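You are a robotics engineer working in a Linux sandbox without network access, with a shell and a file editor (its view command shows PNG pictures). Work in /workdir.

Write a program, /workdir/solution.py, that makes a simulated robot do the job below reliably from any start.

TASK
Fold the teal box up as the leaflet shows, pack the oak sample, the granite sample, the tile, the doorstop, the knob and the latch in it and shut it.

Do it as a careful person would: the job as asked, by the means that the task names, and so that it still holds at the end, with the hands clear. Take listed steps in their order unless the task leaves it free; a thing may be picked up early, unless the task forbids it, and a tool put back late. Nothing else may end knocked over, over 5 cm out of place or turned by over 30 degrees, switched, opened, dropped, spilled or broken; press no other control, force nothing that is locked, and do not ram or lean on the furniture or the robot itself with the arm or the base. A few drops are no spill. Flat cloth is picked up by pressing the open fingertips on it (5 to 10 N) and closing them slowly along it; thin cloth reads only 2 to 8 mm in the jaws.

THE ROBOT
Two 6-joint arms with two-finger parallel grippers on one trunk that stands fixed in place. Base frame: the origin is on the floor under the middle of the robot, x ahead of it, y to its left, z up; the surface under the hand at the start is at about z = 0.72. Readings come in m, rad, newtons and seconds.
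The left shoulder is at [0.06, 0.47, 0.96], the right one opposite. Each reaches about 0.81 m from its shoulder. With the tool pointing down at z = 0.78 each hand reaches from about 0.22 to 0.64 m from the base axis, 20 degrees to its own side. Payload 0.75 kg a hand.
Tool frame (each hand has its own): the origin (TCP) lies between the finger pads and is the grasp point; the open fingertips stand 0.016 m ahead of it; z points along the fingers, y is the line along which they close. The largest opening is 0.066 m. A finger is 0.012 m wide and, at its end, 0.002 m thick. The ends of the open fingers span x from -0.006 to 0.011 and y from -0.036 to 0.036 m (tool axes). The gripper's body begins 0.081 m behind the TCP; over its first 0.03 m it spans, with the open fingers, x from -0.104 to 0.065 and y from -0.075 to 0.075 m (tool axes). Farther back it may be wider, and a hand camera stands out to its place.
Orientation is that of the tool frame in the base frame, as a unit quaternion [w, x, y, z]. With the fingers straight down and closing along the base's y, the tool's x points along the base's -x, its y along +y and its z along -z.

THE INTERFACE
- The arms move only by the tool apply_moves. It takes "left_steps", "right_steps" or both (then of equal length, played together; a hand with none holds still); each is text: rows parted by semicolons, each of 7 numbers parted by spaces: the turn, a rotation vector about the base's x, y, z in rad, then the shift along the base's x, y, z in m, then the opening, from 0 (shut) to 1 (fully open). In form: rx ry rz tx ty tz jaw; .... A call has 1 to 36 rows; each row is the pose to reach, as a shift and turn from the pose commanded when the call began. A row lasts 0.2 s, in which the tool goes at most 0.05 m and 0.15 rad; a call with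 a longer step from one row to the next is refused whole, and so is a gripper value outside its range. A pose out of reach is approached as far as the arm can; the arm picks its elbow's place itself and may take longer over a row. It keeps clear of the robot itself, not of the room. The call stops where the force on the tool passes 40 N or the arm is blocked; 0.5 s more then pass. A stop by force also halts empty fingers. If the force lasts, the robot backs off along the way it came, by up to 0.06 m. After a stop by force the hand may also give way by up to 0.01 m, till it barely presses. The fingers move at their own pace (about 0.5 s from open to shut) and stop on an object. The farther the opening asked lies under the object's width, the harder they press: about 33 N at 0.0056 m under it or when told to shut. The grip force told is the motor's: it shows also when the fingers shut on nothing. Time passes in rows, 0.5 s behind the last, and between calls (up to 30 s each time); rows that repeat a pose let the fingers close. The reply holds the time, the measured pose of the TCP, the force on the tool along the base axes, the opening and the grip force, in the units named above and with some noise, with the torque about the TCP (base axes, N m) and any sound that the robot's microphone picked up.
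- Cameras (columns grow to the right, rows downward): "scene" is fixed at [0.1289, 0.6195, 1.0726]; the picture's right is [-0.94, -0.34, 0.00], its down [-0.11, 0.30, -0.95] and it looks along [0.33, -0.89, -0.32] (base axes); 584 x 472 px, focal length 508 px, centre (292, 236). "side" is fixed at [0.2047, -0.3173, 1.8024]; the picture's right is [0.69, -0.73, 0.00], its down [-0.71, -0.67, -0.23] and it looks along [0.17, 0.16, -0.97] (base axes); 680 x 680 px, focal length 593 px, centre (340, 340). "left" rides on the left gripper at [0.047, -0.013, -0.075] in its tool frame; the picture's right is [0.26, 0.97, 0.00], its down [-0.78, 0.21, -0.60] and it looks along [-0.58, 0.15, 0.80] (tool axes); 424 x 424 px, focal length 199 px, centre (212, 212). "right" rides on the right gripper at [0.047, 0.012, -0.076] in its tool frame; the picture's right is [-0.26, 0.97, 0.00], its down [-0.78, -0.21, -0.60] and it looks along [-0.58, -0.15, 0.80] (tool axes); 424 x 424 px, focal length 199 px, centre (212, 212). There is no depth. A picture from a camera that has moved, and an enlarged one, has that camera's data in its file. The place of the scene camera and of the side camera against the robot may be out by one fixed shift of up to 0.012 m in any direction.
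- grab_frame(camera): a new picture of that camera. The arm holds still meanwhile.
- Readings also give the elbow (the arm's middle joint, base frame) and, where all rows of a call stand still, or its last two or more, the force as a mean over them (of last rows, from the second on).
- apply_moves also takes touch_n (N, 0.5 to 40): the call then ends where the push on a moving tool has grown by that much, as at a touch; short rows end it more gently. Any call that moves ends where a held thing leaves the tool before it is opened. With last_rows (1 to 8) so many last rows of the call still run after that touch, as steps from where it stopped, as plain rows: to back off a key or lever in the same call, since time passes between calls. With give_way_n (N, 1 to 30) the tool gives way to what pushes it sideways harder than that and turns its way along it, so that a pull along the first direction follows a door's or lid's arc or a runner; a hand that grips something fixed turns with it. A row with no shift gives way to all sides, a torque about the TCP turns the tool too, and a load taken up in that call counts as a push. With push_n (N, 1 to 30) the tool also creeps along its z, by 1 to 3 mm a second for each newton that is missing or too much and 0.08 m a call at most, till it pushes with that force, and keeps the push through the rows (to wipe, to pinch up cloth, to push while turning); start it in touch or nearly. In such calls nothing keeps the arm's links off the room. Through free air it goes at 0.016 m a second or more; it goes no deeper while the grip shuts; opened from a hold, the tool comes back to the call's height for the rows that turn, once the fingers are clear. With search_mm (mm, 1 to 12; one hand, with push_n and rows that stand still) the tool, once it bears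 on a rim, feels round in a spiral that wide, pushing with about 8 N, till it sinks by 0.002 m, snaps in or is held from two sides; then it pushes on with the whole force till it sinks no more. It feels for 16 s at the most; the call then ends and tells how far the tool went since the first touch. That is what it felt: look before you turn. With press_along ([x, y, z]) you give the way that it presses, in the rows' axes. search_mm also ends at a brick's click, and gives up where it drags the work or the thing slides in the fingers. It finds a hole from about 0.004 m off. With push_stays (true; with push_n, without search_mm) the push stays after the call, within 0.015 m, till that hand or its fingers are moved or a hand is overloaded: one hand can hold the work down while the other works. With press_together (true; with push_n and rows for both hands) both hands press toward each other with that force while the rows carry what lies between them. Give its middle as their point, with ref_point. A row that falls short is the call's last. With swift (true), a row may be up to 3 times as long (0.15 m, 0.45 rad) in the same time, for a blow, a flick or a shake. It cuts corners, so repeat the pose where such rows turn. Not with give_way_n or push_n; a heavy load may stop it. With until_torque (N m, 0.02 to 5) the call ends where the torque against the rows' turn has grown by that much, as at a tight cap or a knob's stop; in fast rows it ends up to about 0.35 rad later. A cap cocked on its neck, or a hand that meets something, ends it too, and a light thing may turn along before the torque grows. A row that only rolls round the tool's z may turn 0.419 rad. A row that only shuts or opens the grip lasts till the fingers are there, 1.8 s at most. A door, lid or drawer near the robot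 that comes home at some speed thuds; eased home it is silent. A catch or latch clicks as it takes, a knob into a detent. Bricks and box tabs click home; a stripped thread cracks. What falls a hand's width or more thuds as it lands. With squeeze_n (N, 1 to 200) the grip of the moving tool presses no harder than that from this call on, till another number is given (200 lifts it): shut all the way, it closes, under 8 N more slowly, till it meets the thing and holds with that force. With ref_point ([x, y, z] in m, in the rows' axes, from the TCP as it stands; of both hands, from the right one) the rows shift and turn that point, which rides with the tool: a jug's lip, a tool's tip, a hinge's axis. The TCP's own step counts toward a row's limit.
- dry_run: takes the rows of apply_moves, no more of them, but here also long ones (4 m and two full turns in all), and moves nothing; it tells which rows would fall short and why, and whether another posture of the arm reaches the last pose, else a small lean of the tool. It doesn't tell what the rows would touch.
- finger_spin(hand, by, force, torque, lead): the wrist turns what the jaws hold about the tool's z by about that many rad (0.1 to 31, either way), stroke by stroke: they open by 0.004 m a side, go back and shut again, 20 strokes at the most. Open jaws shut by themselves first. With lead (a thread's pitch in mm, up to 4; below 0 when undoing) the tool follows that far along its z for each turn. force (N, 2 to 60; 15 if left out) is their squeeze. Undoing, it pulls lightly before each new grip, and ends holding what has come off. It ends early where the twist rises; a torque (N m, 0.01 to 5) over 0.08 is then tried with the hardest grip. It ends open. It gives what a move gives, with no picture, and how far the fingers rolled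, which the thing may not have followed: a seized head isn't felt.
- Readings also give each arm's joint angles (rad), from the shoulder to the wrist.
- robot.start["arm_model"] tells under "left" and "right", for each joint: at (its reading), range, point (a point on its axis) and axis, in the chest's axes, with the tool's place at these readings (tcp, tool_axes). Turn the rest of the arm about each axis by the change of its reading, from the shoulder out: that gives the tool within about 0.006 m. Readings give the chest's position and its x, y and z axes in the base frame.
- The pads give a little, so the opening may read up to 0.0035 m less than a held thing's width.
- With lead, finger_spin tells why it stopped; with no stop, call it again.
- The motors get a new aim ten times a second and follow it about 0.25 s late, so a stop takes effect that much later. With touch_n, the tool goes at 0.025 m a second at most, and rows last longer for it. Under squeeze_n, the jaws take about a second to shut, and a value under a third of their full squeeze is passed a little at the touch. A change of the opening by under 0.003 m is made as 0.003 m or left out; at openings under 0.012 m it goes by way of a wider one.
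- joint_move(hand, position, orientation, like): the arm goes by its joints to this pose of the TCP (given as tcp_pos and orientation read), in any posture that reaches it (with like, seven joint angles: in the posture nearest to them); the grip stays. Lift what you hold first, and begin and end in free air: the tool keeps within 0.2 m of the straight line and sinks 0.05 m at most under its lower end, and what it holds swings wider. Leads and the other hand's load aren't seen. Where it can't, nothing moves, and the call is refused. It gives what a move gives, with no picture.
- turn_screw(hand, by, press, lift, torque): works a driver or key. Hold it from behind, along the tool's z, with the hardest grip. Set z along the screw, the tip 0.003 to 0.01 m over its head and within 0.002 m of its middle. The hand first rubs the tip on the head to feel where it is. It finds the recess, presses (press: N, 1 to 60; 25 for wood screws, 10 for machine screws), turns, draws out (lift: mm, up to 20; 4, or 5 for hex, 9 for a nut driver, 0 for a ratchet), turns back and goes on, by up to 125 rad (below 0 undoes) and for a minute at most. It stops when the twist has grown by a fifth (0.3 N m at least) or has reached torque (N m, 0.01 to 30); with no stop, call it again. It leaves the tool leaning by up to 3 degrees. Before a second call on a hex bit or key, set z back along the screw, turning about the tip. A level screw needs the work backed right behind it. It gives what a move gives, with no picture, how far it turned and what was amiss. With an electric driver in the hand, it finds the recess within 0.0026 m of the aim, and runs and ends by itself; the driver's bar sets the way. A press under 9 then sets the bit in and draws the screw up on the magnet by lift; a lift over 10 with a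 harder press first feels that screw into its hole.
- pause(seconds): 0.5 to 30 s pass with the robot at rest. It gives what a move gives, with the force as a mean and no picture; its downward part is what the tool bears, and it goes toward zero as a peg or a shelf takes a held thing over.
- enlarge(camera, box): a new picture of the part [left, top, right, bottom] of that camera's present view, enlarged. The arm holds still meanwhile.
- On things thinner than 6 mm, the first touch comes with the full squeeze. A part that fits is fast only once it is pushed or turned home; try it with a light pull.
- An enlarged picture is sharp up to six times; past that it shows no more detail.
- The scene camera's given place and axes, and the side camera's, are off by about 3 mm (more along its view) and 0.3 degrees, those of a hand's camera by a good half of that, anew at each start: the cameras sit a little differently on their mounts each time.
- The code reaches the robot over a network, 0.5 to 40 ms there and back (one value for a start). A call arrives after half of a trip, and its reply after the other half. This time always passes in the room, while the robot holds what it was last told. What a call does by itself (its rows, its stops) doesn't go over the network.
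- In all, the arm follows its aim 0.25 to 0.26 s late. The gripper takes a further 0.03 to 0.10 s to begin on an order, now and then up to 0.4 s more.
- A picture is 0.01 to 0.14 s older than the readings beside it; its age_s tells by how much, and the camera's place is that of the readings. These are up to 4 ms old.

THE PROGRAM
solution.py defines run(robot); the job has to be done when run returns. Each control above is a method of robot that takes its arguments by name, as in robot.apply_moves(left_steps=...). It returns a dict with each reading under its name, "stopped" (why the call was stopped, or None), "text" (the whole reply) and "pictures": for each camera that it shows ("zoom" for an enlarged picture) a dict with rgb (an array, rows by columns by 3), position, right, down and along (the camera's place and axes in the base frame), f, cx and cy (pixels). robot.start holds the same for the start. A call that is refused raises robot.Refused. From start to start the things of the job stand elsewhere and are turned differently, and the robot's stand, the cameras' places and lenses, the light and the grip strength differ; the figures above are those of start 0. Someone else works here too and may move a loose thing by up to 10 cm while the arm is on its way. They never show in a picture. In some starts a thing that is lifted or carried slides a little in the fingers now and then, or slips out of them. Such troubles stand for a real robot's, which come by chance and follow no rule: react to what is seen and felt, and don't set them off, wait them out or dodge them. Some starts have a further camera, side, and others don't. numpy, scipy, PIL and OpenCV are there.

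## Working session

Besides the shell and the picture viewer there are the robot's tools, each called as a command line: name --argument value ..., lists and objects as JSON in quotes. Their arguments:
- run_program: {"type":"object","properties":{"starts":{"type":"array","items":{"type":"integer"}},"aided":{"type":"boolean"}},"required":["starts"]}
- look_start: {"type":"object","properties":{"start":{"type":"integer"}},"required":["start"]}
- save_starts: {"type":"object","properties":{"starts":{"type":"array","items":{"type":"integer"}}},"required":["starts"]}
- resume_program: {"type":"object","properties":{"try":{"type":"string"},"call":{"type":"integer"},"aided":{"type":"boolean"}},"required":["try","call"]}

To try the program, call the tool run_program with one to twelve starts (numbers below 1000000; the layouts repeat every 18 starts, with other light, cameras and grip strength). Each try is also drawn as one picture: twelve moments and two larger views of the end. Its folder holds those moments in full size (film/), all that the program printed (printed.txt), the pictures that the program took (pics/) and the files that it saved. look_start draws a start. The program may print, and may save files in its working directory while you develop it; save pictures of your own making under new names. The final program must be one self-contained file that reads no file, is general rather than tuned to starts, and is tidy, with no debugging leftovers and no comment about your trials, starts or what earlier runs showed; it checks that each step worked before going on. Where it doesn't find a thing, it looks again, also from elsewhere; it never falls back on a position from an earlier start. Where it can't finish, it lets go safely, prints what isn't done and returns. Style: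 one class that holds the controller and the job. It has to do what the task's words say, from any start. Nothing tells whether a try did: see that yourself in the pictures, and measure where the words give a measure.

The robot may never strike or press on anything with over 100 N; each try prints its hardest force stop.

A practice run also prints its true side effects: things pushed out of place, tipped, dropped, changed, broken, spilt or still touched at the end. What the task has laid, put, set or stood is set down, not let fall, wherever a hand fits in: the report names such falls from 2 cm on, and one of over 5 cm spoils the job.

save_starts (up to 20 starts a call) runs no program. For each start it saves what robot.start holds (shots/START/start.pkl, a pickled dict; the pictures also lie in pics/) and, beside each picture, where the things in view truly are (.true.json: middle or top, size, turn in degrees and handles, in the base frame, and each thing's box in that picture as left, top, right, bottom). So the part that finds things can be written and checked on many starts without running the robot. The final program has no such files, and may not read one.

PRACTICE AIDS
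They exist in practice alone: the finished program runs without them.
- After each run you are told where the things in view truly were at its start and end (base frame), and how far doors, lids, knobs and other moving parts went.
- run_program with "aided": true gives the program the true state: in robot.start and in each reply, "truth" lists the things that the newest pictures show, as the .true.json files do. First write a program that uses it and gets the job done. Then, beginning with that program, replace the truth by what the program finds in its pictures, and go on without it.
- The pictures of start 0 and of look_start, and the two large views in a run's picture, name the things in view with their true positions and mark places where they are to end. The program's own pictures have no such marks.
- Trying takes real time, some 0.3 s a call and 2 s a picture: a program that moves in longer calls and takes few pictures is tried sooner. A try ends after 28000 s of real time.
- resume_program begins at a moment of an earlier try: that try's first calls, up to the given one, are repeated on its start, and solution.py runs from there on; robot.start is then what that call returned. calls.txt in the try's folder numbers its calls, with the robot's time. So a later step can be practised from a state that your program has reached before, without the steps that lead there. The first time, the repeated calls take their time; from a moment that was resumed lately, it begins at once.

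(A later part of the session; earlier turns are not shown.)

run_program --starts '[161,162,163,164,165,166,167,168,169,170]'

```text
start 161: the program ran to its end; ended at 1472 s after 747 calls; force stops 0; side effects: none; picture: runs/103_start161/film.png
truly, at the start (base frame, m): teal box middle [0.519, -0.284, 0.721], turned 178.0 degrees; oak sample middle [0.415, -0.027, 0.729], turned 165.0 degrees; teal box inside top [0.519, -0.286, 0.723], turned 178.0 degrees; granite sample middle [0.42, 0.156, 0.729], turned -56.0 degrees; tile middle [0.591, 0.223, 0.729], turned 135.0 degrees; doorstop middle [0.422, 0.05, 0.731], turned 51.0 degrees; knob middle [0.64, 0.118, 0.731], turned 144.0 degrees; latch middle [0.532, 0.132, 0.73], turned -165.0 degrees; teal box right front ear middle [0.403, -0.151, 0.721], turned to -0.0 degrees (shut 90.0, open 0.0); teal box right side middle [0.398, -0.279, 0.721], turned to 0.0 degrees (shut 90.0, open 0.0); teal box front wall middle [0.524, -0.158, 0.721], turned to 0.0 degrees (shut 90.0, open 0.0); teal box wall top middle [0.525, -0.13, 0.721], turned to 0.0 degrees (shut 90.0, open 0.0); teal box inner wall middle [0.526, -0.102, 0.721], turned to 0.0 degrees (shut 90.0, open 0.0); teal box right back ear middle [0.393, -0.404, 0.722], turned to 0.0 degrees (shut 90.0, open 0.0); teal box left front ear middle [0.645, -0.162, 0.722], turned to 0.0 degrees (shut 90.0, open 0.0); teal box back wall middle [0.514, -0.41, 0.721], turned to -0.0 degrees (shut 90.0, open 0.0)
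truly, at the end (base frame, m): teal box middle [0.426, -0.142, 0.721], turned -162.0 degrees; oak sample middle [0.395, -0.208, 0.732], turned -72.0 degrees; teal box inside top [0.427, -0.144, 0.723], turned -162.0 degrees; granite sample middle [0.457, -0.085, 0.732], turned -72.0 degrees; tile middle [0.366, -0.115, 0.732], turned 108.0 degrees; doorstop middle [0.494, -0.181, 0.734], turned 170.0 degrees; knob middle [0.477, -0.14, 0.734], turned 111.0 degrees; latch middle [0.43, -0.152, 0.733], turned 109.0 degrees; teal box right back ear middle [0.39, -0.257, 0.746], turned to 89.8 degrees (shut 90.0, open 0.0); teal box back wall middle [0.457, -0.239, 0.746], turned to 89.5 degrees (shut 90.0, open 0.0); teal box right lid wing middle [0.339, -0.173, 0.748], turned to 88.7 degrees (shut 90.0, open 0.0); teal box right side middle [0.334, -0.171, 0.746], turned to 89.4 degrees (shut 90.0, open 0.0); teal box lid middle [0.428, -0.147, 0.767], turned to 92.4 degrees (shut 90.0, open 0.0); teal box left back ear middle [0.522, -0.215, 0.746], turned to 89.6 degrees (shut 90.0, open 0.0)
truly, parts that move: teal box right front ear turns from 90 (shut) to 0 (open) degrees: -0 at the start, -7.3 to 157.1 on the way, 89.6 at the end; teal box right side turns from 90 (shut) to 0 (open) degrees: 0 at the start, -1 to 139 on the way, 89.4 at the end; teal box front wall turns from 90 (shut) to 0 (open) degrees: 0 at the start, -0.2 to 90.5 on the way, 89.4 at the end; teal box wall top turns from 90 (shut) to 0 (open) degrees: 0 at the start, -0.1 to 101.5 on the way, 89.4 at the end; teal box inner wall turns from 90 (shut) to 0 (open) degrees: 0 at the start, 0 to 108.8 on the way, 89.7 at the end; teal box right back ear turns from 90 (shut) to 0 (open) degrees: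 0 at the start, -6.8 to 157.6 on the way, 89.8 at the end; teal box left front ear turns from 90 (shut) to 0 (open) degrees: 0 at the start, -8.1 to 157.6 on the way, 89.6 at the end; teal box back wall turns from 90 (shut) to 0 (open) degrees: -0 at the start, -1 to 89.5 on the way, 89.5 at the end
The box is folded, packed and shut.

start 162: the program ran to its end; ended at 1172 s after 654 calls; force stops 0; side effects: sb latch was dropped, not set down; latch was let fall 6 cm into its place; picture: runs/103_start162/film.png
truly, at the start (base frame, m): teal box middle [0.379, -0.295, 0.721], turned 168.0 degrees; oak sample middle [0.353, 0.124, 0.729], turned -48.0 degrees; teal box inside top [0.378, -0.296, 0.723], turned 168.0 degrees; granite sample middle [0.447, 0.144, 0.729], turned -120.0 degrees; tile middle [0.473, 0.002, 0.729], turned -15.0 degrees; doorstop middle [0.322, -0.05, 0.731], turned 122.0 degrees; knob middle [0.556, -0.05, 0.731], turned 93.0 degrees; latch middle [0.618, 0.115, 0.73], turned -141.0 degrees; teal box front wall middle [0.405, -0.171, 0.721], turned to -0.0 degrees (shut 90.0, open 0.0); teal box wall top middle [0.411, -0.144, 0.721], turned to -0.0 degrees (shut 90.0, open 0.0); teal box right front ear middle [0.287, -0.144, 0.721], turned to -0.0 degrees (shut 90.0, open 0.0); teal box inner wall middle [0.417, -0.117, 0.721], turned to 0.0 degrees (shut 90.0, open 0.0); teal box right side middle [0.26, -0.269, 0.721], turned to 0.0 degrees (shut 90.0, open 0.0); teal box left front ear middle [0.524, -0.196, 0.721], turned to -0.0 degrees (shut 90.0, open 0.0); teal box left side middle [0.497, -0.32, 0.721], turned to 0.0 degrees (shut 90.0, open 0.0); teal box back wall middle [0.352, -0.418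, 0.721], turned to -0.0 degrees (shut 90.0, open 0.0)
truly, at the end (base frame, m): teal box middle [0.354, -0.031, 0.721], turned -180.0 degrees; oak sample middle [0.397, 0.013, 0.732], turned 94.0 degrees; teal box inside top [0.354, -0.032, 0.723], turned -180.0 degrees; granite sample middle [0.3, 0.013, 0.732], turned -90.0 degrees; tile middle [0.303, -0.091, 0.732], turned 91.0 degrees; doorstop middle [0.407, -0.09, 0.734], turned -36.0 degrees; knob middle [0.409, -0.044, 0.734], turned 142.0 degrees; latch middle [0.432, 0.032, 0.762], turned -114.0 degrees; teal box lid flap middle [0.357, -0.375, 0.821], turned to 0.0 degrees (shut 90.0, open 0.0); teal box right lid wing middle [0.245, -0.271, 0.779], turned to 0.4 degrees (shut 90.0, open 0.0); teal box lid middle [0.356, -0.267, 0.777], turned to -1.8 degrees (shut 90.0, open 0.0); teal box left lid wing middle [0.467, -0.269, 0.779], turned to 0.4 degrees (shut 90.0, open 0.0); teal box back wall middle [0.355, -0.155, 0.731], turned to 23.7 degrees (shut 90.0, open 0.0); teal box right back ear middle [0.285, -0.129, 0.746], turned to 90.4 degrees (shut 90.0, open 0.0); teal box left back ear middle [0.424, -0.128, 0.746], turned to 90.3 degrees (shut 90.0, open 0.0); teal box wall top middle [0.353, 0.068, 0.771], turned to 89.2 degrees (shut 90.0, open 0.0)
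truly, parts that move: teal box front wall turns from 90 (shut) to 0 (open) degrees: -0 at the start, -3 to 91.1 on the way, 89.4 at the end; teal box wall top turns from 90 (shut) to 0 (open) degrees: -0 at the start, -0.2 to 100.6 on the way, 89.2 at the end; teal box right front ear turns from 90 (shut) to 0 (open) degrees: -0 at the start, -3 to 157.5 on the way, 89.6 at the end; teal box inner wall turns from 90 (shut) to 0 (open) degrees: 0 at the start, 0 to 109.7 on the way, 90 at the end; teal box right side turns from 90 (shut) to 0 (open) degrees: 0 at the start, -0.1 to 136.8 on the way, 89.1 at the end; teal box left front ear turns from 90 (shut) to 0 (open) degrees: -0 at the start, -7.3 to 157.4 on the way, 89.6 at the end; teal box left side turns from 90 (shut) to 0 (open) degrees: 0 at the start, -0.8 to 139 on the way, 89.1 at the end; teal box back wall turns from 90 (shut) to 0 (open) degrees: -0 at the start, -0.7 to 24.2 on the way, 23.7 at the end
pack did not work: stopped in row 9 (left hand): the held thing left the tool; the commanded pose is now the measured one
Not done (not to be seen: latch): the box is not shut; not packed: latch.

start 163: the program ran to its end; ended at 1529 s after 801 calls; force stops 0; side effects: none; picture: runs/103_start163/film.png
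truly, at the start (base frame, m): teal box middle [0.466, -0.304, 0.721], turned 163.0 degrees; oak sample middle [0.311, -0.078, 0.729], turned 119.0 degrees; teal box inside top [0.465, -0.305, 0.723], turned 163.0 degrees; granite sample middle [0.558, 0.08, 0.729], turned 3.0 degrees; tile middle [0.412, 0.08, 0.729], turned -104.0 degrees; doorstop middle [0.423, -0.055, 0.731], turned -2.0 degrees; knob middle [0.254, 0.062, 0.731], turned -50.0 degrees; latch middle [0.524, -0.024, 0.73], turned 71.0 degrees; teal box right side middle [0.35, -0.268, 0.721], turned to 0.0 degrees (shut 90.0, open 0.0); teal box back wall middle [0.429, -0.424, 0.721], turned to -0.0 degrees (shut 90.0, open 0.0); teal box right back ear middle [0.313, -0.388, 0.721], turned to 0.0 degrees (shut 90.0, open 0.0); teal box front wall middle [0.503, -0.183, 0.721], turned to -0.0 degrees (shut 90.0, open 0.0); teal box right front ear middle [0.388, -0.146, 0.721], turned to -0.0 degrees (shut 90.0, open 0.0); teal box left side middle [0.582, -0.339, 0.721], turned to 0.0 degrees (shut 90.0, open 0.0); teal box wall top middle [0.511, -0.156, 0.721], turned to -0.0 degrees (shut 90.0, open 0.0); teal box left back ear middle [0.545, -0.459, 0.721], turned to 0.0 degrees (shut 90.0, open 0.0)
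truly, at the end (base frame, m): teal box middle [0.355, -0.082, 0.721], turned -155.0 degrees; oak sample middle [0.289, -0.06, 0.732], turned 113.0 degrees; teal box inside top [0.356, -0.084, 0.723], turned -155.0 degrees; granite sample middle [0.332, -0.149, 0.732], turned -66.0 degrees; tile middle [0.385, -0.026, 0.732], turned -65.0 degrees; doorstop middle [0.429, -0.115, 0.734], turned 44.0 degrees; knob middle [0.404, -0.075, 0.734], turned -24.0 degrees; latch middle [0.36, -0.092, 0.733], turned 115.0 degrees; teal box right back ear middle [0.334, -0.201, 0.746], turned to 89.4 degrees (shut 90.0, open 0.0); teal box back wall middle [0.398, -0.175, 0.746], turned to 87.3 degrees (shut 90.0, open 0.0); teal box right lid wing middle [0.273, -0.125, 0.754], turned to 88.4 degrees (shut 90.0, open 0.0); teal box right side middle [0.267, -0.123, 0.746], turned to 89.4 degrees (shut 90.0, open 0.0); teal box lid middle [0.358, -0.089, 0.773], turned to 91.2 degrees (shut 90.0, open 0.0); teal box left back ear middle [0.459, -0.142, 0.746], turned to 89.4 degrees (shut 90.0, open 0.0)
truly, parts that move: teal box right side turns from 90 (shut) to 0 (open) degrees: 0 at the start, -0.5 to 138.9 on the way, 89.4 at the end; teal box back wall turns from 90 (shut) to 0 (open) degrees: -0 at the start, -1.2 to 87.3 on the way, 87.3 at the end; teal box right back ear turns from 90 (shut) to 0 (open) degrees: 0 at the start, -7.5 to 157.2 on the way, 89.4 at the end; teal box front wall turns from 90 (shut) to 0 (open) degrees: -0 at the start, -0.5 to 90.5 on the way, 89.4 at the end; teal box right front ear turns from 90 (shut) to 0 (open) degrees: -0 at the start, -6.7 to 156.6 on the way, 89.6 at the end; teal box left side turns from 90 (shut) to 0 (open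) degrees: 0 at the start, -0.2 to 139.7 on the way, 89.2 at the end; teal box wall top turns from 90 (shut) to 0 (open) degrees: -0 at the start, -0.2 to 107 on the way, 90.1 at the end; teal box left back ear turns from 90 (shut) to 0 (open) degrees: 0 at the start, -8.1 to 159.1 on the way, 89.4 at the end
pack did not work: the left hand holds 0.0 mm
The box is folded, packed and shut.

start 164: the program ran to its end; ended at 1533 s after 792 calls; force stops 0; side effects: none; picture: runs/103_start164/film.png
truly, at the start (base frame, m): teal box middle [0.329, -0.356, 0.721], turned 142.0 degrees; oak sample middle [0.418, 0.023, 0.729], turned -2.0 degrees; teal box inside top [0.328, -0.357, 0.723], turned 142.0 degrees; granite sample middle [0.293, 0.13, 0.729], turned 3.0 degrees; tile middle [0.504, -0.048, 0.729], turned -86.0 degrees; doorstop middle [0.263, 0.044, 0.731], turned -35.0 degrees; knob middle [0.416, 0.11, 0.731], turned 92.0 degrees; latch middle [0.314, -0.068, 0.73], turned 143.0 degrees; teal box front wall middle [0.406, -0.256, 0.721], turned to -0.0 degrees (shut 90.0, open 0.0); teal box wall top middle [0.423, -0.233, 0.721], turned to -0.0 degrees (shut 90.0, open 0.0); teal box inner wall middle [0.439, -0.212, 0.721], turned to 0.0 degrees (shut 90.0, open 0.0); teal box right front ear middle [0.31, -0.181, 0.721], turned to -0.0 degrees (shut 90.0, open 0.0); teal box left front ear middle [0.502, -0.328, 0.721], turned to -0.0 degrees (shut 90.0, open 0.0); teal box right side middle [0.233, -0.282, 0.721], turned to 0.0 degrees (shut 90.0, open 0.0); teal box left side middle [0.425, -0.43, 0.721], turned to 0.0 degrees (shut 90.0, open 0.0); sample box leaflet middle [0.654, -0.369, 0.853], turned -87.0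 degrees
truly, at the end (base frame, m): teal box middle [0.411, -0.218, 0.721], turned -177.0 degrees; oak sample middle [0.46, -0.172, 0.732], turned -89.0 degrees; teal box inside top [0.411, -0.22, 0.723], turned -177.0 degrees; granite sample middle [0.359, -0.172, 0.732], turned -86.0 degrees; tile middle [0.363, -0.279, 0.732], turned -97.0 degrees; doorstop middle [0.466, -0.274, 0.734], turned 30.0 degrees; knob middle [0.464, -0.229, 0.734], turned -174.0 degrees; latch middle [0.413, -0.222, 0.733], turned 93.0 degrees; teal box back wall middle [0.416, -0.319, 0.746], turned to 90.0 degrees (shut 90.0, open 0.0); teal box right lid wing middle [0.319, -0.224, 0.748], turned to 88.7 degrees (shut 90.0, open 0.0); teal box right side middle [0.314, -0.222, 0.746], turned to 89.4 degrees (shut 90.0, open 0.0); teal box lid middle [0.411, -0.223, 0.767], turned to 92.0 degrees (shut 90.0, open 0.0); teal box left back ear middle [0.485, -0.313, 0.746], turned to 89.6 degrees (shut 90.0, open 0.0); teal box left lid wing middle [0.503, -0.216, 0.748], turned to 90.1 degrees (shut 90.0, open 0.0); teal box left side middle [0.508, -0.214, 0.746], turned to 89.4 degrees (shut 90.0, open 0.0); teal box wall top middle [0.406, -0.12, 0.771], turned to 88.9 degrees (shut 90.0, open 0.0)
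truly, parts that move: teal box front wall turns from 90 (shut) to 0 (open) degrees: -0 at the start, -0.4 to 90.9 on the way, 89.4 at the end; teal box wall top turns from 90 (shut) to 0 (open) degrees: -0 at the start, -0.2 to 106.7 on the way, 88.9 at the end; teal box inner wall turns from 90 (shut) to 0 (open) degrees: 0 at the start, 0 to 108.8 on the way, 90.3 at the end; teal box right front ear turns from 90 (shut) to 0 (open) degrees: -0 at the start, -6.3 to 156.8 on the way, 89.6 at the end; teal box left front ear turns from 90 (shut) to 0 (open) degrees: -0 at the start, -8 to 158.2 on the way, 89.6 at the end; teal box right side turns from 90 (shut) to 0 (open) degrees: 0 at the start, -0.1 to 138.7 on the way, 89.4 at the end; teal box left side turns from 90 (shut) to 0 (open) degrees: 0 at the start, -0.1 to 139.8 on the way, 89.4 at the end; teal box back wall turns from 90 (shut) to 0 (open) degrees: -0 at the start, -0.5 to 90 on the way, 90 at the end
pack did not work: the right hand holds 0.0 mm
The box is folded, packed and shut.

start 165: the program ran to its end; ended at 1350 s after 674 calls; force stops 0; side effects: none; picture: runs/103_start165/film.png
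truly, at the start (base frame, m): teal box middle [0.367, -0.092, 0.721], turned -158.0 degrees; oak sample middle [0.277, 0.293, 0.729], turned 31.0 degrees; teal box inside top [0.368, -0.094, 0.723], turned -158.0 degrees; granite sample middle [0.437, 0.394, 0.729], turned -49.0 degrees; tile middle [0.593, 0.184, 0.729], turned 82.0 degrees; doorstop middle [0.347, 0.387, 0.731], turned 165.0 degrees; knob middle [0.327, 0.209, 0.731], turned -171.0 degrees; latch middle [0.418, 0.268, 0.73], turned 136.0 degrees; teal box front wall middle [0.319, 0.024, 0.721], turned to -0.0 degrees (shut 90.0, open 0.0); teal box wall top middle [0.308, 0.05, 0.721], turned to -0.0 degrees (shut 90.0, open 0.0); teal box right front ear middle [0.207, -0.021, 0.721], turned to -0.0 degrees (shut 90.0, open 0.0); teal box inner wall middle [0.298, 0.075, 0.721], turned to 0.0 degrees (shut 90.0, open 0.0); teal box right side middle [0.255, -0.139, 0.721], turned to 0.0 degrees (shut 90.0, open 0.0); teal box left front ear middle [0.43, 0.072, 0.721], turned to -0.0 degrees (shut 90.0, open 0.0); teal box left side middle [0.479, -0.046, 0.721], turned to 0.0 degrees (shut 90.0, open 0.0); teal box back wall middle [0.415, -0.209, 0.721], turned to -0.0 degrees (shut 90.0, open 0.0)
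truly, at the end (base frame, m): teal box middle [0.359, -0.078, 0.721], turned -155.0 degrees; oak sample middle [0.336, -0.148, 0.732], turned 115.0 degrees; teal box inside top [0.36, -0.08, 0.723], turned -155.0 degrees; granite sample middle [0.294, -0.06, 0.732], turned -65.0 degrees; tile middle [0.383, -0.017, 0.732], turned 116.0 degrees; doorstop middle [0.434, -0.112, 0.734], turned -70.0 degrees; knob middle [0.41, -0.063, 0.734], turned -27.0 degrees; latch middle [0.365, -0.087, 0.733], turned -64.0 degrees; teal box right back ear middle [0.338, -0.197, 0.746], turned to 89.6 degrees (shut 90.0, open 0.0); teal box back wall middle [0.402, -0.17, 0.746], turned to 89.7 degrees (shut 90.0, open 0.0); teal box right lid wing middle [0.277, -0.12, 0.748], turned to 89.6 degrees (shut 90.0, open 0.0); teal box right side middle [0.271, -0.119, 0.746], turned to 89.4 degrees (shut 90.0, open 0.0); teal box left back ear middle [0.463, -0.138, 0.746], turned to 89.6 degrees (shut 90.0, open 0.0); teal box lid middle [0.361, -0.083, 0.767], turned to 92.3 degrees (shut 90.0, open 0.0)
truly, parts that move: teal box front wall turns from 90 (shut) to 0 (open) degrees: -0 at the start, -2 to 90.5 on the way, 89.4 at the end; teal box wall top turns from 90 (shut) to 0 (open) degrees: -0 at the start, -0.1 to 103.5 on the way, 90.5 at the end; teal box right front ear turns from 90 (shut) to 0 (open) degrees: -0 at the start, -6.3 to 158.1 on the way, 89.6 at the end; teal box inner wall turns from 90 (shut) to 0 (open) degrees: 0 at the start, 0 to 99.2 on the way, 88.6 at the end; teal box right side turns from 90 (shut) to 0 (open) degrees: 0 at the start, -0.1 to 138.7 on the way, 89.4 at the end; teal box left front ear turns from 90 (shut) to 0 (open) degrees: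 -0 at the start, -8.1 to 158.4 on the way, 89.6 at the end; teal box left side turns from 90 (shut) to 0 (open) degrees: 0 at the start, 0 to 139.3 on the way, 89.2 at the end; teal box back wall turns from 90 (shut) to 0 (open) degrees: -0 at the start, -0.7 to 89.7 on the way, 89.7 at the end
The box is folded, packed and shut.

start 166: the program ran to its end; ended at 1449 s after 747 calls; force stops 0; side effects: none; picture: runs/103_start166/film.png
truly, at the start (base frame, m): teal box middle [0.335, -0.306, 0.721], turned 160.0 degrees; oak sample middle [0.491, -0.029, 0.729], turned -56.0 degrees; teal box inside top [0.334, -0.307, 0.723], turned 160.0 degrees; granite sample middle [0.238, 0.051, 0.729], turned -150.0 degrees; tile middle [0.431, 0.186, 0.729], turned 157.0 degrees; doorstop middle [0.583, -0.036, 0.731], turned -178.0 degrees; knob middle [0.415, 0.103, 0.731], turned 134.0 degrees; latch middle [0.355, -0.017, 0.73], turned -174.0 degrees; teal box front wall middle [0.379, -0.187, 0.721], turned to -0.0 degrees (shut 90.0, open 0.0); teal box left side middle [0.448, -0.348, 0.721], turned to 0.0 degrees (shut 90.0, open 0.0); teal box wall top middle [0.388, -0.161, 0.721], turned to -0.0 degrees (shut 90.0, open 0.0); teal box left front ear middle [0.493, -0.228, 0.721], turned to -0.0 degrees (shut 90.0, open 0.0); teal box inner wall middle [0.398, -0.136, 0.721], turned to 0.0 degrees (shut 90.0, open 0.0); sample box leaflet middle [0.637, -0.347, 0.853], turned -91.0 degrees; teal box right side middle [0.221, -0.264, 0.721], turned to 0.0 degrees (shut 90.0, open 0.0); teal box right front ear middle [0.266, -0.144, 0.721], turned to -0.0 degrees (shut 90.0, open 0.0)
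truly, at the end (base frame, m): teal box middle [0.399, -0.23, 0.721], turned -178.0 degrees; oak sample middle [0.353, -0.282, 0.732], turned 90.0 degrees; teal box inside top [0.399, -0.232, 0.723], turned -178.0 degrees; granite sample middle [0.45, -0.189, 0.732], turned -89.0 degrees; tile middle [0.349, -0.184, 0.732], turned 92.0 degrees; doorstop middle [0.453, -0.28, 0.734], turned 85.0 degrees; knob middle [0.45, -0.235, 0.734], turned 14.0 degrees; latch middle [0.402, -0.236, 0.733], turned -89.0 degrees; teal box right back ear middle [0.333, -0.33, 0.746], turned to 89.6 degrees (shut 90.0, open 0.0); teal box back wall middle [0.402, -0.332, 0.746], turned to 89.8 degrees (shut 90.0, open 0.0); teal box lid middle [0.399, -0.235, 0.767], turned to 92.0 degrees (shut 90.0, open 0.0); teal box right lid wing middle [0.307, -0.235, 0.748], turned to 89.3 degrees (shut 90.0, open 0.0); teal box right side middle [0.303, -0.233, 0.746], turned to 89.4 degrees (shut 90.0, open 0.0); teal box left back ear middle [0.471, -0.326, 0.746], turned to 89.6 degrees (shut 90.0, open 0.0); teal box left lid wing middle [0.492, -0.23, 0.748], turned to 88.6 degrees (shut 90.0, open 0.0); teal box left side middle [0.496, -0.227, 0.746], turned to 89.4 degrees (shut 90.0, open 0.0)
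truly, parts that move: teal box front wall turns from 90 (shut) to 0 (open) degrees: -0 at the start, -1.5 to 90.6 on the way, 89.4 at the end; teal box left side turns from 90 (shut) to 0 (open) degrees: 0 at the start, 0 to 139.9 on the way, 89.4 at the end; teal box wall top turns from 90 (shut) to 0 (open) degrees: -0 at the start, -0.1 to 108.9 on the way, 89.4 at the end; teal box left front ear turns from 90 (shut) to 0 (open) degrees: -0 at the start, -8.1 to 158.6 on the way, 89.6 at the end; teal box inner wall turns from 90 (shut) to 0 (open) degrees: 0 at the start, 0 to 108.7 on the way, 89.8 at the end; teal box right side turns from 90 (shut) to 0 (open) degrees: 0 at the start, -0.1 to 138.9 on the way, 89.4 at the end; teal box right front ear turns from 90 (shut) to 0 (open) degrees: -0 at the start, -6.9 to 156.8 on the way, 89.6 at the end; teal box back wall turns from 90 (shut) to 0 (open) degrees: -0 at the start, -0.9 to 89.8 on the way, 89.8 at the end
The box is folded, packed and shut.

start 167: the program ran to its end; ended at 1411 s after 729 calls; force stops 0; side effects: none; picture: runs/103_start167/film.png
truly, at the start (base frame, m): teal box middle [0.34, -0.156, 0.721], turned -167.0 degrees; oak sample middle [0.373, 0.221, 0.729], turned -10.0 degrees; teal box inside top [0.34, -0.158, 0.723], turned -167.0 degrees; granite sample middle [0.613, 0.169, 0.729], turned 45.0 degrees; tile middle [0.476, 0.22, 0.729], turned 139.0 degrees; doorstop middle [0.562, 0.071, 0.731], turned -97.0 degrees; knob middle [0.304, 0.282, 0.731], turned -83.0 degrees; latch middle [0.423, 0.123, 0.73], turned 14.0 degrees; teal box front wall middle [0.311, -0.033, 0.721], turned to -0.0 degrees (shut 90.0, open 0.0); teal box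 wall top middle [0.305, -0.006, 0.721], turned to -0.0 degrees (shut 90.0, open 0.0); teal box left side middle [0.458, -0.129, 0.721], turned to 0.0 degrees (shut 90.0, open 0.0); teal box inner wall middle [0.298, 0.02, 0.721], turned to 0.0 degrees (shut 90.0, open 0.0); teal box left front ear middle [0.429, -0.005, 0.721], turned to -0.0 degrees (shut 90.0, open 0.0); teal box right side middle [0.222, -0.184, 0.721], turned to 0.0 degrees (shut 90.0, open 0.0); teal box right front ear middle [0.193, -0.06, 0.721], turned to -0.0 degrees (shut 90.0, open 0.0); teal box back wall middle [0.368, -0.279, 0.721], turned to -0.0 degrees (shut 90.0, open 0.0)
truly, at the end (base frame, m): teal box middle [0.363, -0.099, 0.721], turned -163.0 degrees; oak sample middle [0.397, -0.041, 0.732], turned 108.0 degrees; teal box inside top [0.364, -0.101, 0.723], turned -163.0 degrees; granite sample middle [0.333, -0.162, 0.732], turned -71.0 degrees; tile middle [0.302, -0.072, 0.732], turned 106.0 degrees; doorstop middle [0.432, -0.139, 0.734], turned -101.0 degrees; knob middle [0.413, -0.093, 0.734], turned 55.0 degrees; latch middle [0.364, -0.104, 0.733], turned -73.0 degrees; teal box right back ear middle [0.326, -0.213, 0.746], turned to 90.6 degrees (shut 90.0, open 0.0); teal box back wall middle [0.393, -0.197, 0.746], turned to 87.5 degrees (shut 90.0, open 0.0); teal box right lid wing middle [0.276, -0.13, 0.753], turned to 89.3 degrees (shut 90.0, open 0.0); teal box left back ear middle [0.458, -0.172, 0.746], turned to 90.6 degrees (shut 90.0, open 0.0); teal box right side middle [0.271, -0.128, 0.746], turned to 89.5 degrees (shut 90.0, open 0.0); teal box lid middle [0.365, -0.106, 0.772], turned to 91.7 degrees (shut 90.0, open 0.0)
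truly, parts that move: teal box front wall turns from 90 (shut) to 0 (open) degrees: -0 at the start, -4.9 to 90.7 on the way, 89.5 at the end; teal box wall top turns from 90 (shut) to 0 (open) degrees: -0 at the start, -0.2 to 99.7 on the way, 82.2 at the end; teal box left side turns from 90 (shut) to 0 (open) degrees: 0 at the start, -0.2 to 139.7 on the way, 88.7 at the end; teal box inner wall turns from 90 (shut) to 0 (open) degrees: 0 at the start, 0 to 108.8 on the way, 96.9 at the end; teal box left front ear turns from 90 (shut) to 0 (open) degrees: -0 at the start, -7.8 to 158.2 on the way, 89.6 at the end; teal box right side turns from 90 (shut) to 0 (open) degrees: 0 at the start, -0.2 to 138.5 on the way, 89.5 at the end; teal box right front ear turns from 90 (shut) to 0 (open) degrees: -0 at the start, -6.4 to 158.5 on the way, 89.6 at the end; teal box back wall turns from 90 (shut) to 0 (open) degrees: -0 at the start, -1.4 to 87.5 on the way, 87.5 at the end
The box is folded, packed and shut.

start 168: the program ran to its end; ended at 1336 s after 681 calls; force stops 0; side effects: none; picture: runs/103_start168/film.png
truly, at the start (base frame, m): teal box middle [0.447, -0.156, 0.721], turned -170.0 degrees; oak sample middle [0.268, 0.173, 0.729], turned -67.0 degrees; teal box inside top [0.447, -0.158, 0.723], turned -170.0 degrees; granite sample middle [0.565, 0.218, 0.729], turned -100.0 degrees; tile middle [0.437, 0.289, 0.729], turned 39.0 degrees; doorstop middle [0.36, 0.123, 0.731], turned -65.0 degrees; knob middle [0.588, 0.107, 0.731], turned -72.0 degrees; latch middle [0.464, 0.148, 0.73], turned 172.0 degrees; teal box right side middle [0.327, -0.177, 0.721], turned to 0.0 degrees (shut 90.0, open 0.0); teal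 box front wall middle [0.425, -0.032, 0.721], turned to -0.0 degrees (shut 90.0, open 0.0); teal box right front ear middle [0.306, -0.051, 0.721], turned to -0.0 degrees (shut 90.0, open 0.0); teal box wall top middle [0.421, -0.004, 0.721], turned to -0.0 degrees (shut 90.0, open 0.0); teal box inner wall middle [0.416, 0.023, 0.721], turned to 0.0 degrees (shut 90.0, open 0.0); teal box left side middle [0.566, -0.136, 0.721], turned to 0.0 degrees (shut 90.0, open 0.0); teal box back wall middle [0.468, -0.281, 0.721], turned to -0.0 degrees (shut 90.0, open 0.0); teal box left front ear middle [0.544, -0.01, 0.721], turned to -0.0 degrees (shut 90.0, open 0.0)
truly, at the end (base frame, m): teal box middle [0.346, -0.101, 0.721], turned -173.0 degrees; oak sample middle [0.306, -0.156, 0.732], turned 96.0 degrees; teal box inside top [0.347, -0.102, 0.723], turned -173.0 degrees; granite sample middle [0.39, -0.05, 0.732], turned -83.0 degrees; tile middle [0.291, -0.063, 0.732], turned 96.0 degrees; doorstop middle [0.405, -0.146, 0.734], turned 22.0 degrees; knob middle [0.4, -0.101, 0.734], turned -93.0 degrees; latch middle [0.347, -0.105, 0.733], turned 98.0 degrees; teal box right back ear middle [0.29, -0.207, 0.746], turned to 89.6 degrees (shut 90.0, open 0.0); teal box back wall middle [0.359, -0.202, 0.746], turned to 89.9 degrees (shut 90.0, open 0.0); teal box left back ear middle [0.427, -0.19, 0.746], turned to 89.6 degrees (shut 90.0, open 0.0); teal box lid middle [0.347, -0.106, 0.768], turned to 91.8 degrees (shut 90.0, open 0.0); teal box right lid wing middle [0.255, -0.114, 0.748], turned to 89.2 degrees (shut 90.0, open 0.0); teal box right side middle [0.25, -0.113, 0.746], turned to 89.4 degrees (shut 90.0, open 0.0)
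truly, parts that move: teal box right side turns from 90 (shut) to 0 (open) degrees: 0 at the start, -0.2 to 138.5 on the way, 89.4 at the end; teal box front wall turns from 90 (shut) to 0 (open) degrees: -0 at the start, -0.8 to 90.5 on the way, 89.4 at the end; teal box right front ear turns from 90 (shut) to 0 (open) degrees: -0 at the start, -5.9 to 157.7 on the way, 89.6 at the end; teal box wall top turns from 90 (shut) to 0 (open) degrees: -0 at the start, -0.1 to 102.4 on the way, 89.4 at the end; teal box inner wall turns from 90 (shut) to 0 (open) degrees: 0 at the start, 0 to 108.9 on the way, 89.7 at the end; teal box left side turns from 90 (shut) to 0 (open) degrees: 0 at the start, -0.1 to 139.5 on the way, 89.1 at the end; teal box back wall turns from 90 (shut) to 0 (open) degrees: -0 at the start, -0.9 to 89.9 on the way, 89.9 at the end; teal box left front ear turns from 90 (shut) to 0 (open) degrees: -0 at the start, -8.8 to 157.3 on the way, 89.6 at the end
tip ear did not work: stopped in row 3 (right hand): the held thing left the tool; the commanded pose is now the measured one
The box is folded, packed and shut.

start 169: the program ran to its end; ended at 1423 s after 728 calls; force stops 0; side effects: none; picture: runs/103_start169/film.png
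truly, at the start (base frame, m): teal box middle [0.371, -0.232, 0.721], turned -157.0 degrees; oak sample middle [0.396, 0.09, 0.729], turned 101.0 degrees; teal box inside top [0.372, -0.233, 0.723], turned -157.0 degrees; granite sample middle [0.505, 0.188, 0.729], turned -92.0 degrees; tile middle [0.527, 0.022, 0.729], turned -156.0 degrees; doorstop middle [0.277, 0.03, 0.731], turned -13.0 degrees; knob middle [0.6, -0.05, 0.731], turned -174.0 degrees; latch middle [0.285, 0.139, 0.73], turned -127.0 degrees; teal box front wall middle [0.322, -0.115, 0.721], turned to -0.0 degrees (shut 90.0, open 0.0); teal box left side middle [0.483, -0.184, 0.721], turned to 0.0 degrees (shut 90.0, open 0.0); teal box wall top middle [0.311, -0.09, 0.721], turned to -0.0 degrees (shut 90.0, open 0.0); teal box left front ear middle [0.432, -0.067, 0.721], turned to -0.0 degrees (shut 90.0, open 0.0); teal box inner wall middle [0.3, -0.065, 0.721], turned to 0.0 degrees (shut 90.0, open 0.0); teal box right side middle [0.26, -0.279, 0.721], turned to 0.0 degrees (shut 90.0, open 0.0); teal box right front ear middle [0.21, -0.162, 0.721], turned to -0.0 degrees (shut 90.0, open 0.0); teal box back wall middle [0.421, -0.348, 0.721], turned to -0.0 degrees (shut 90.0, open 0.0)
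truly, at the end (base frame, m): teal box middle [0.409, -0.145, 0.721], turned -169.0 degrees; oak sample middle [0.35, -0.11, 0.732], turned -80.0 degrees; teal box inside top [0.409, -0.146, 0.723], turned -169.0 degrees; granite sample middle [0.451, -0.087, 0.732], turned 102.0 degrees; tile middle [0.373, -0.209, 0.732], turned -80.0 degrees; doorstop middle [0.471, -0.193, 0.734], turned 88.0 degrees; latch middle [0.409, -0.147, 0.733], turned -81.0 degrees; teal box right back ear middle [0.359, -0.254, 0.746], turned to 89.7 degrees (shut 90.0, open 0.0); teal box back wall middle [0.428, -0.245, 0.746], turned to 89.7 degrees (shut 90.0, open 0.0); teal box right lid wing middle [0.319, -0.164, 0.748], turned to 88.9 degrees (shut 90.0, open 0.0); teal box right side middle [0.314, -0.163, 0.746], turned to 89.4 degrees (shut 90.0, open 0.0); teal box left back ear middle [0.495, -0.229, 0.746], turned to 89.6 degrees (shut 90.0, open 0.0); teal box lid middle [0.41, -0.15, 0.767], turned to 92.2 degrees (shut 90.0, open 0.0); teal box left lid wing middle [0.5, -0.13, 0.748], turned to 88.6 degrees (shut 90.0, open 0.0)
truly, parts that move: teal box front wall turns from 90 (shut) to 0 (open) degrees: -0 at the start, -1.1 to 90.8 on the way, 89.4 at the end; teal box left side turns from 90 (shut) to 0 (open) degrees: 0 at the start, -0.2 to 138.9 on the way, 89.1 at the end; teal box wall top turns from 90 (shut) to 0 (open) degrees: -0 at the start, -0.2 to 98.8 on the way, 88.6 at the end; teal box left front ear turns from 90 (shut) to 0 (open) degrees: -0 at the start, -7 to 157 on the way, 89.6 at the end; teal box inner wall turns from 90 (shut) to 0 (open) degrees: 0 at the start, 0 to 108.8 on the way, 90.6 at the end; teal box right side turns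 from 90 (shut) to 0 (open) degrees: 0 at the start, -0.1 to 138.6 on the way, 89.4 at the end; teal box right front ear turns from 90 (shut) to 0 (open) degrees: -0 at the start, -6.6 to 157.7 on the way, 89.6 at the end; teal box back wall turns from 90 (shut) to 0 (open) degrees: -0 at the start, -0.7 to 89.7 on the way, 89.7 at the end
turn ears did not work: the box is not where it was
The box is folded, packed and shut.

start 170: the program ran to its end; ended at 1407 s after 722 calls; force stops 0; side effects: none; picture: runs/103_start170/film.png
truly, at the start (base frame, m): teal box middle [0.367, -0.185, 0.721], turned 153.0 degrees; oak sample middle [0.264, 0.211, 0.729], turned -100.0 degrees; teal box inside top [0.366, -0.186, 0.723], turned 153.0 degrees; granite sample middle [0.286, 0.102, 0.729], turned 27.0 degrees; tile middle [0.423, 0.148, 0.729], turned 83.0 degrees; doorstop middle [0.483, 0.235, 0.731], turned -178.0 degrees; knob middle [0.409, 0.263, 0.731], turned 176.0 degrees; latch middle [0.546, 0.055, 0.73], turned -29.0 degrees; teal box right front ear middle [0.316, -0.016, 0.721], turned to -0.0 degrees (shut 90.0, open 0.0); teal box front wall middle [0.424, -0.072, 0.721], turned to -0.0 degrees (shut 90.0, open 0.0); teal box right side middle [0.259, -0.13, 0.721], turned to 0.0 degrees (shut 90.0, open 0.0); teal box wall top middle [0.436, -0.047, 0.721], turned to -0.0 degrees (shut 90.0, open 0.0); teal box inner wall middle [0.449, -0.023, 0.721], turned to 0.0 degrees (shut 90.0, open 0.0); teal box left front ear middle [0.532, -0.126, 0.721], turned to -0.0 degrees (shut 90.0, open 0.0); teal box left side middle [0.475, -0.239, 0.721], turned to 0.0 degrees (shut 90.0, open 0.0); teal box right back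 ear middle [0.202, -0.242, 0.721], turned to 0.0 degrees (shut 90.0, open 0.0)
truly, at the end (base frame, m): teal box middle [0.327, -0.083, 0.721], turned -156.0 degrees; oak sample middle [0.304, -0.157, 0.732], turned 114.0 degrees; granite sample middle [0.357, -0.025, 0.732], turned 114.0 degrees; tile middle [0.263, -0.067, 0.732], turned 115.0 degrees; doorstop middle [0.399, -0.119, 0.734], turned -33.0 degrees; knob middle [0.379, -0.07, 0.734], turned -39.0 degrees; latch middle [0.331, -0.09, 0.733], turned -66.0 degrees; teal box right back ear middle [0.304, -0.201, 0.746], turned to 89.6 degrees (shut 90.0, open 0.0); teal box back wall middle [0.369, -0.177, 0.746], turned to 89.2 degrees (shut 90.0, open 0.0); teal box right lid wing middle [0.245, -0.123, 0.748], turned to 90.4 degrees (shut 90.0, open 0.0); teal box right side middle [0.239, -0.122, 0.746], turned to 89.4 degrees (shut 90.0, open 0.0); teal box left back ear middle [0.43, -0.145, 0.746], turned to 89.6 degrees (shut 90.0, open 0.0); teal box lid middle [0.33, -0.088, 0.767], turned to 92.7 degrees (shut 90.0, open 0.0)
truly, parts that move: teal box right front ear turns from 90 (shut) to 0 (open) degrees: -0 at the start, -5.5 to 158 on the way, 89.6 at the end; teal box front wall turns from 90 (shut) to 0 (open) degrees: -0 at the start, -1.7 to 90.5 on the way, 89.4 at the end; teal box right side turns from 90 (shut) to 0 (open) degrees: 0 at the start, -0.1 to 138.1 on the way, 89.4 at the end; teal box wall top turns from 90 (shut) to 0 (open) degrees: -0 at the start, -0.2 to 100.3 on the way, 89.8 at the end; teal box inner wall turns from 90 (shut) to 0 (open) degrees: 0 at the start, 0 to 108.9 on the way, 89.3 at the end; teal box left front ear turns from 90 (shut)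 to 0 (open) degrees: -0 at the start, -6.8 to 158.6 on the way, 89.6 at the end; teal box left side turns from 90 (shut) to 0 (open) degrees: 0 at the start, -0.2 to 139.3 on the way, 89.2 at the end; teal box right back ear turns from 90 (shut) to 0 (open) degrees: 0 at the start, -5.5 to 157.9 on the way, 89.6 at the end
The box is folded, packed and shut.
```

```bash
cd /workdir/runs; ls 103_start162/pics | tail -40; tail -75 103_start162/calls.txt | cut -c1-220; ls 103_start169/pics | tail -44
```

```text
631_right.json
631_right.png
642_left.json
642_left.png
654_left.json
654_left.png
671_right.json
671_right.png
672_zoom.json
672_zoom.png
675_right.json
675_right.png
677_right.json
677_right.png
680_left.json
680_left.png
682_left.json
682_left.png
684_left.json
684_left.png
686_left.json
686_left.png
688_left.json
688_left.png
692_right.json
692_right.png
694_right.json
694_right.png
696_right.json
696_right.png
699_left.json
699_left.png
701_left.json
701_left.png
703_left.json
703_left.png
705_left.json
705_left.png
708_right.json
708_right.png
580 1063.7 s apply_moves
581 1064.4 s apply_moves
582 1065.7 s apply_moves
583 1066.6 s apply_moves
584 1067.9 s apply_moves
585 1070.4 s apply_moves
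586 1074.6 s apply_moves
587 1078.7 s apply_moves
588 1079.8 s apply_moves
589 1079.8 s grab_frame
590 1081.0 s apply_moves
591 1082.1 s apply_moves
592 1082.8 s apply_moves
593 1083.5 s apply_moves
594 1084.7 s apply_moves
595 1088.6 s apply_moves
596 1089.7 s apply_moves
597 1091.3 s apply_moves
598 1098.6 s apply_moves
599 1099.9 s apply_moves
600 1099.9 s grab_frame
601 1100.9 s apply_moves
602 1101.6 s apply_moves
603 1102.4 s apply_moves
604 1103.3 s apply_moves
605 1104.0 s apply_moves
606 1104.8 s apply_moves
607 1105.7 s apply_moves
608 1108.4 s apply_moves
609 1109.1 s apply_moves
610 1111.9 s apply_moves
611 1113.3 s apply_moves
612 1114.2 s apply_moves
613 1114.9 s joint_move
614 1121.0 s apply_moves
615 1121.8 s joint_move
616 1124.7 s apply_moves
617 1124.7 s grab_frame
618 1124.7 s enlarge
619 1129.1 s apply_moves
620 1130.1 s apply_moves
621 1130.1 s grab_frame
622 1131.0 s apply_moves
623 1131.0 s grab_frame
624 1135.8 s apply_moves
625 1138.0 s apply_moves
626 1138.0 s grab_frame
627 1139.1 s apply_moves
628 1139.1 s grab_frame
629 1140.5 s apply_moves
630 1140.5 s grab_frame
631 1143.8 s apply_moves
632 1143.8 s grab_frame
633 1145.2 s apply_moves
634 1145.2 s grab_frame
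635 1147.1 s apply_moves
636 1149.7 s apply_moves
637 1149.7 s grab_frame
638 1150.8 s apply_moves
639 1150.8 s grab_frame
640 1152.2 s apply_moves
641 1152.2 s grab_frame
642 1156.6 s apply_moves
643 1159.7 s apply_moves
644 1159.7 s grab_frame
645 1160.9 s apply_moves
646 1160.9 s grab_frame
647 1162.1 s apply_moves
648 1162.1 s grab_frame
649 1164.0 s apply_moves
650 1164.0 s grab_frame
651 1165.8 s apply_moves
652 1167.7 s apply_moves
653 1167.7 s grab_frame
654 1172.5 s apply_moves
672_zoom.json
672_zoom.png
675_right.json
675_right.png
688_right.json
688_right.png
689_zoom.json
689_zoom.png
692_right.json
692_right.png
705_right.json
705_right.png
706_zoom.json
706_zoom.png
709_right.json
709_right.png
723_right.json
723_right.png
724_zoom.json
724_zoom.png
727_right.json
727_right.png
740_right.json
740_right.png
741_zoom.json
741_zoom.png
745_right.json
745_right.png
756_right.json
756_right.png
757_zoom.json
757_zoom.png
760_right.json
760_right.png
762_right.json
762_right.png
766_zoom.json
766_zoom.png
769_zoom.json
769_zoom.png
783_right.json
783_right.png
784_zoom.json
784_zoom.png
```

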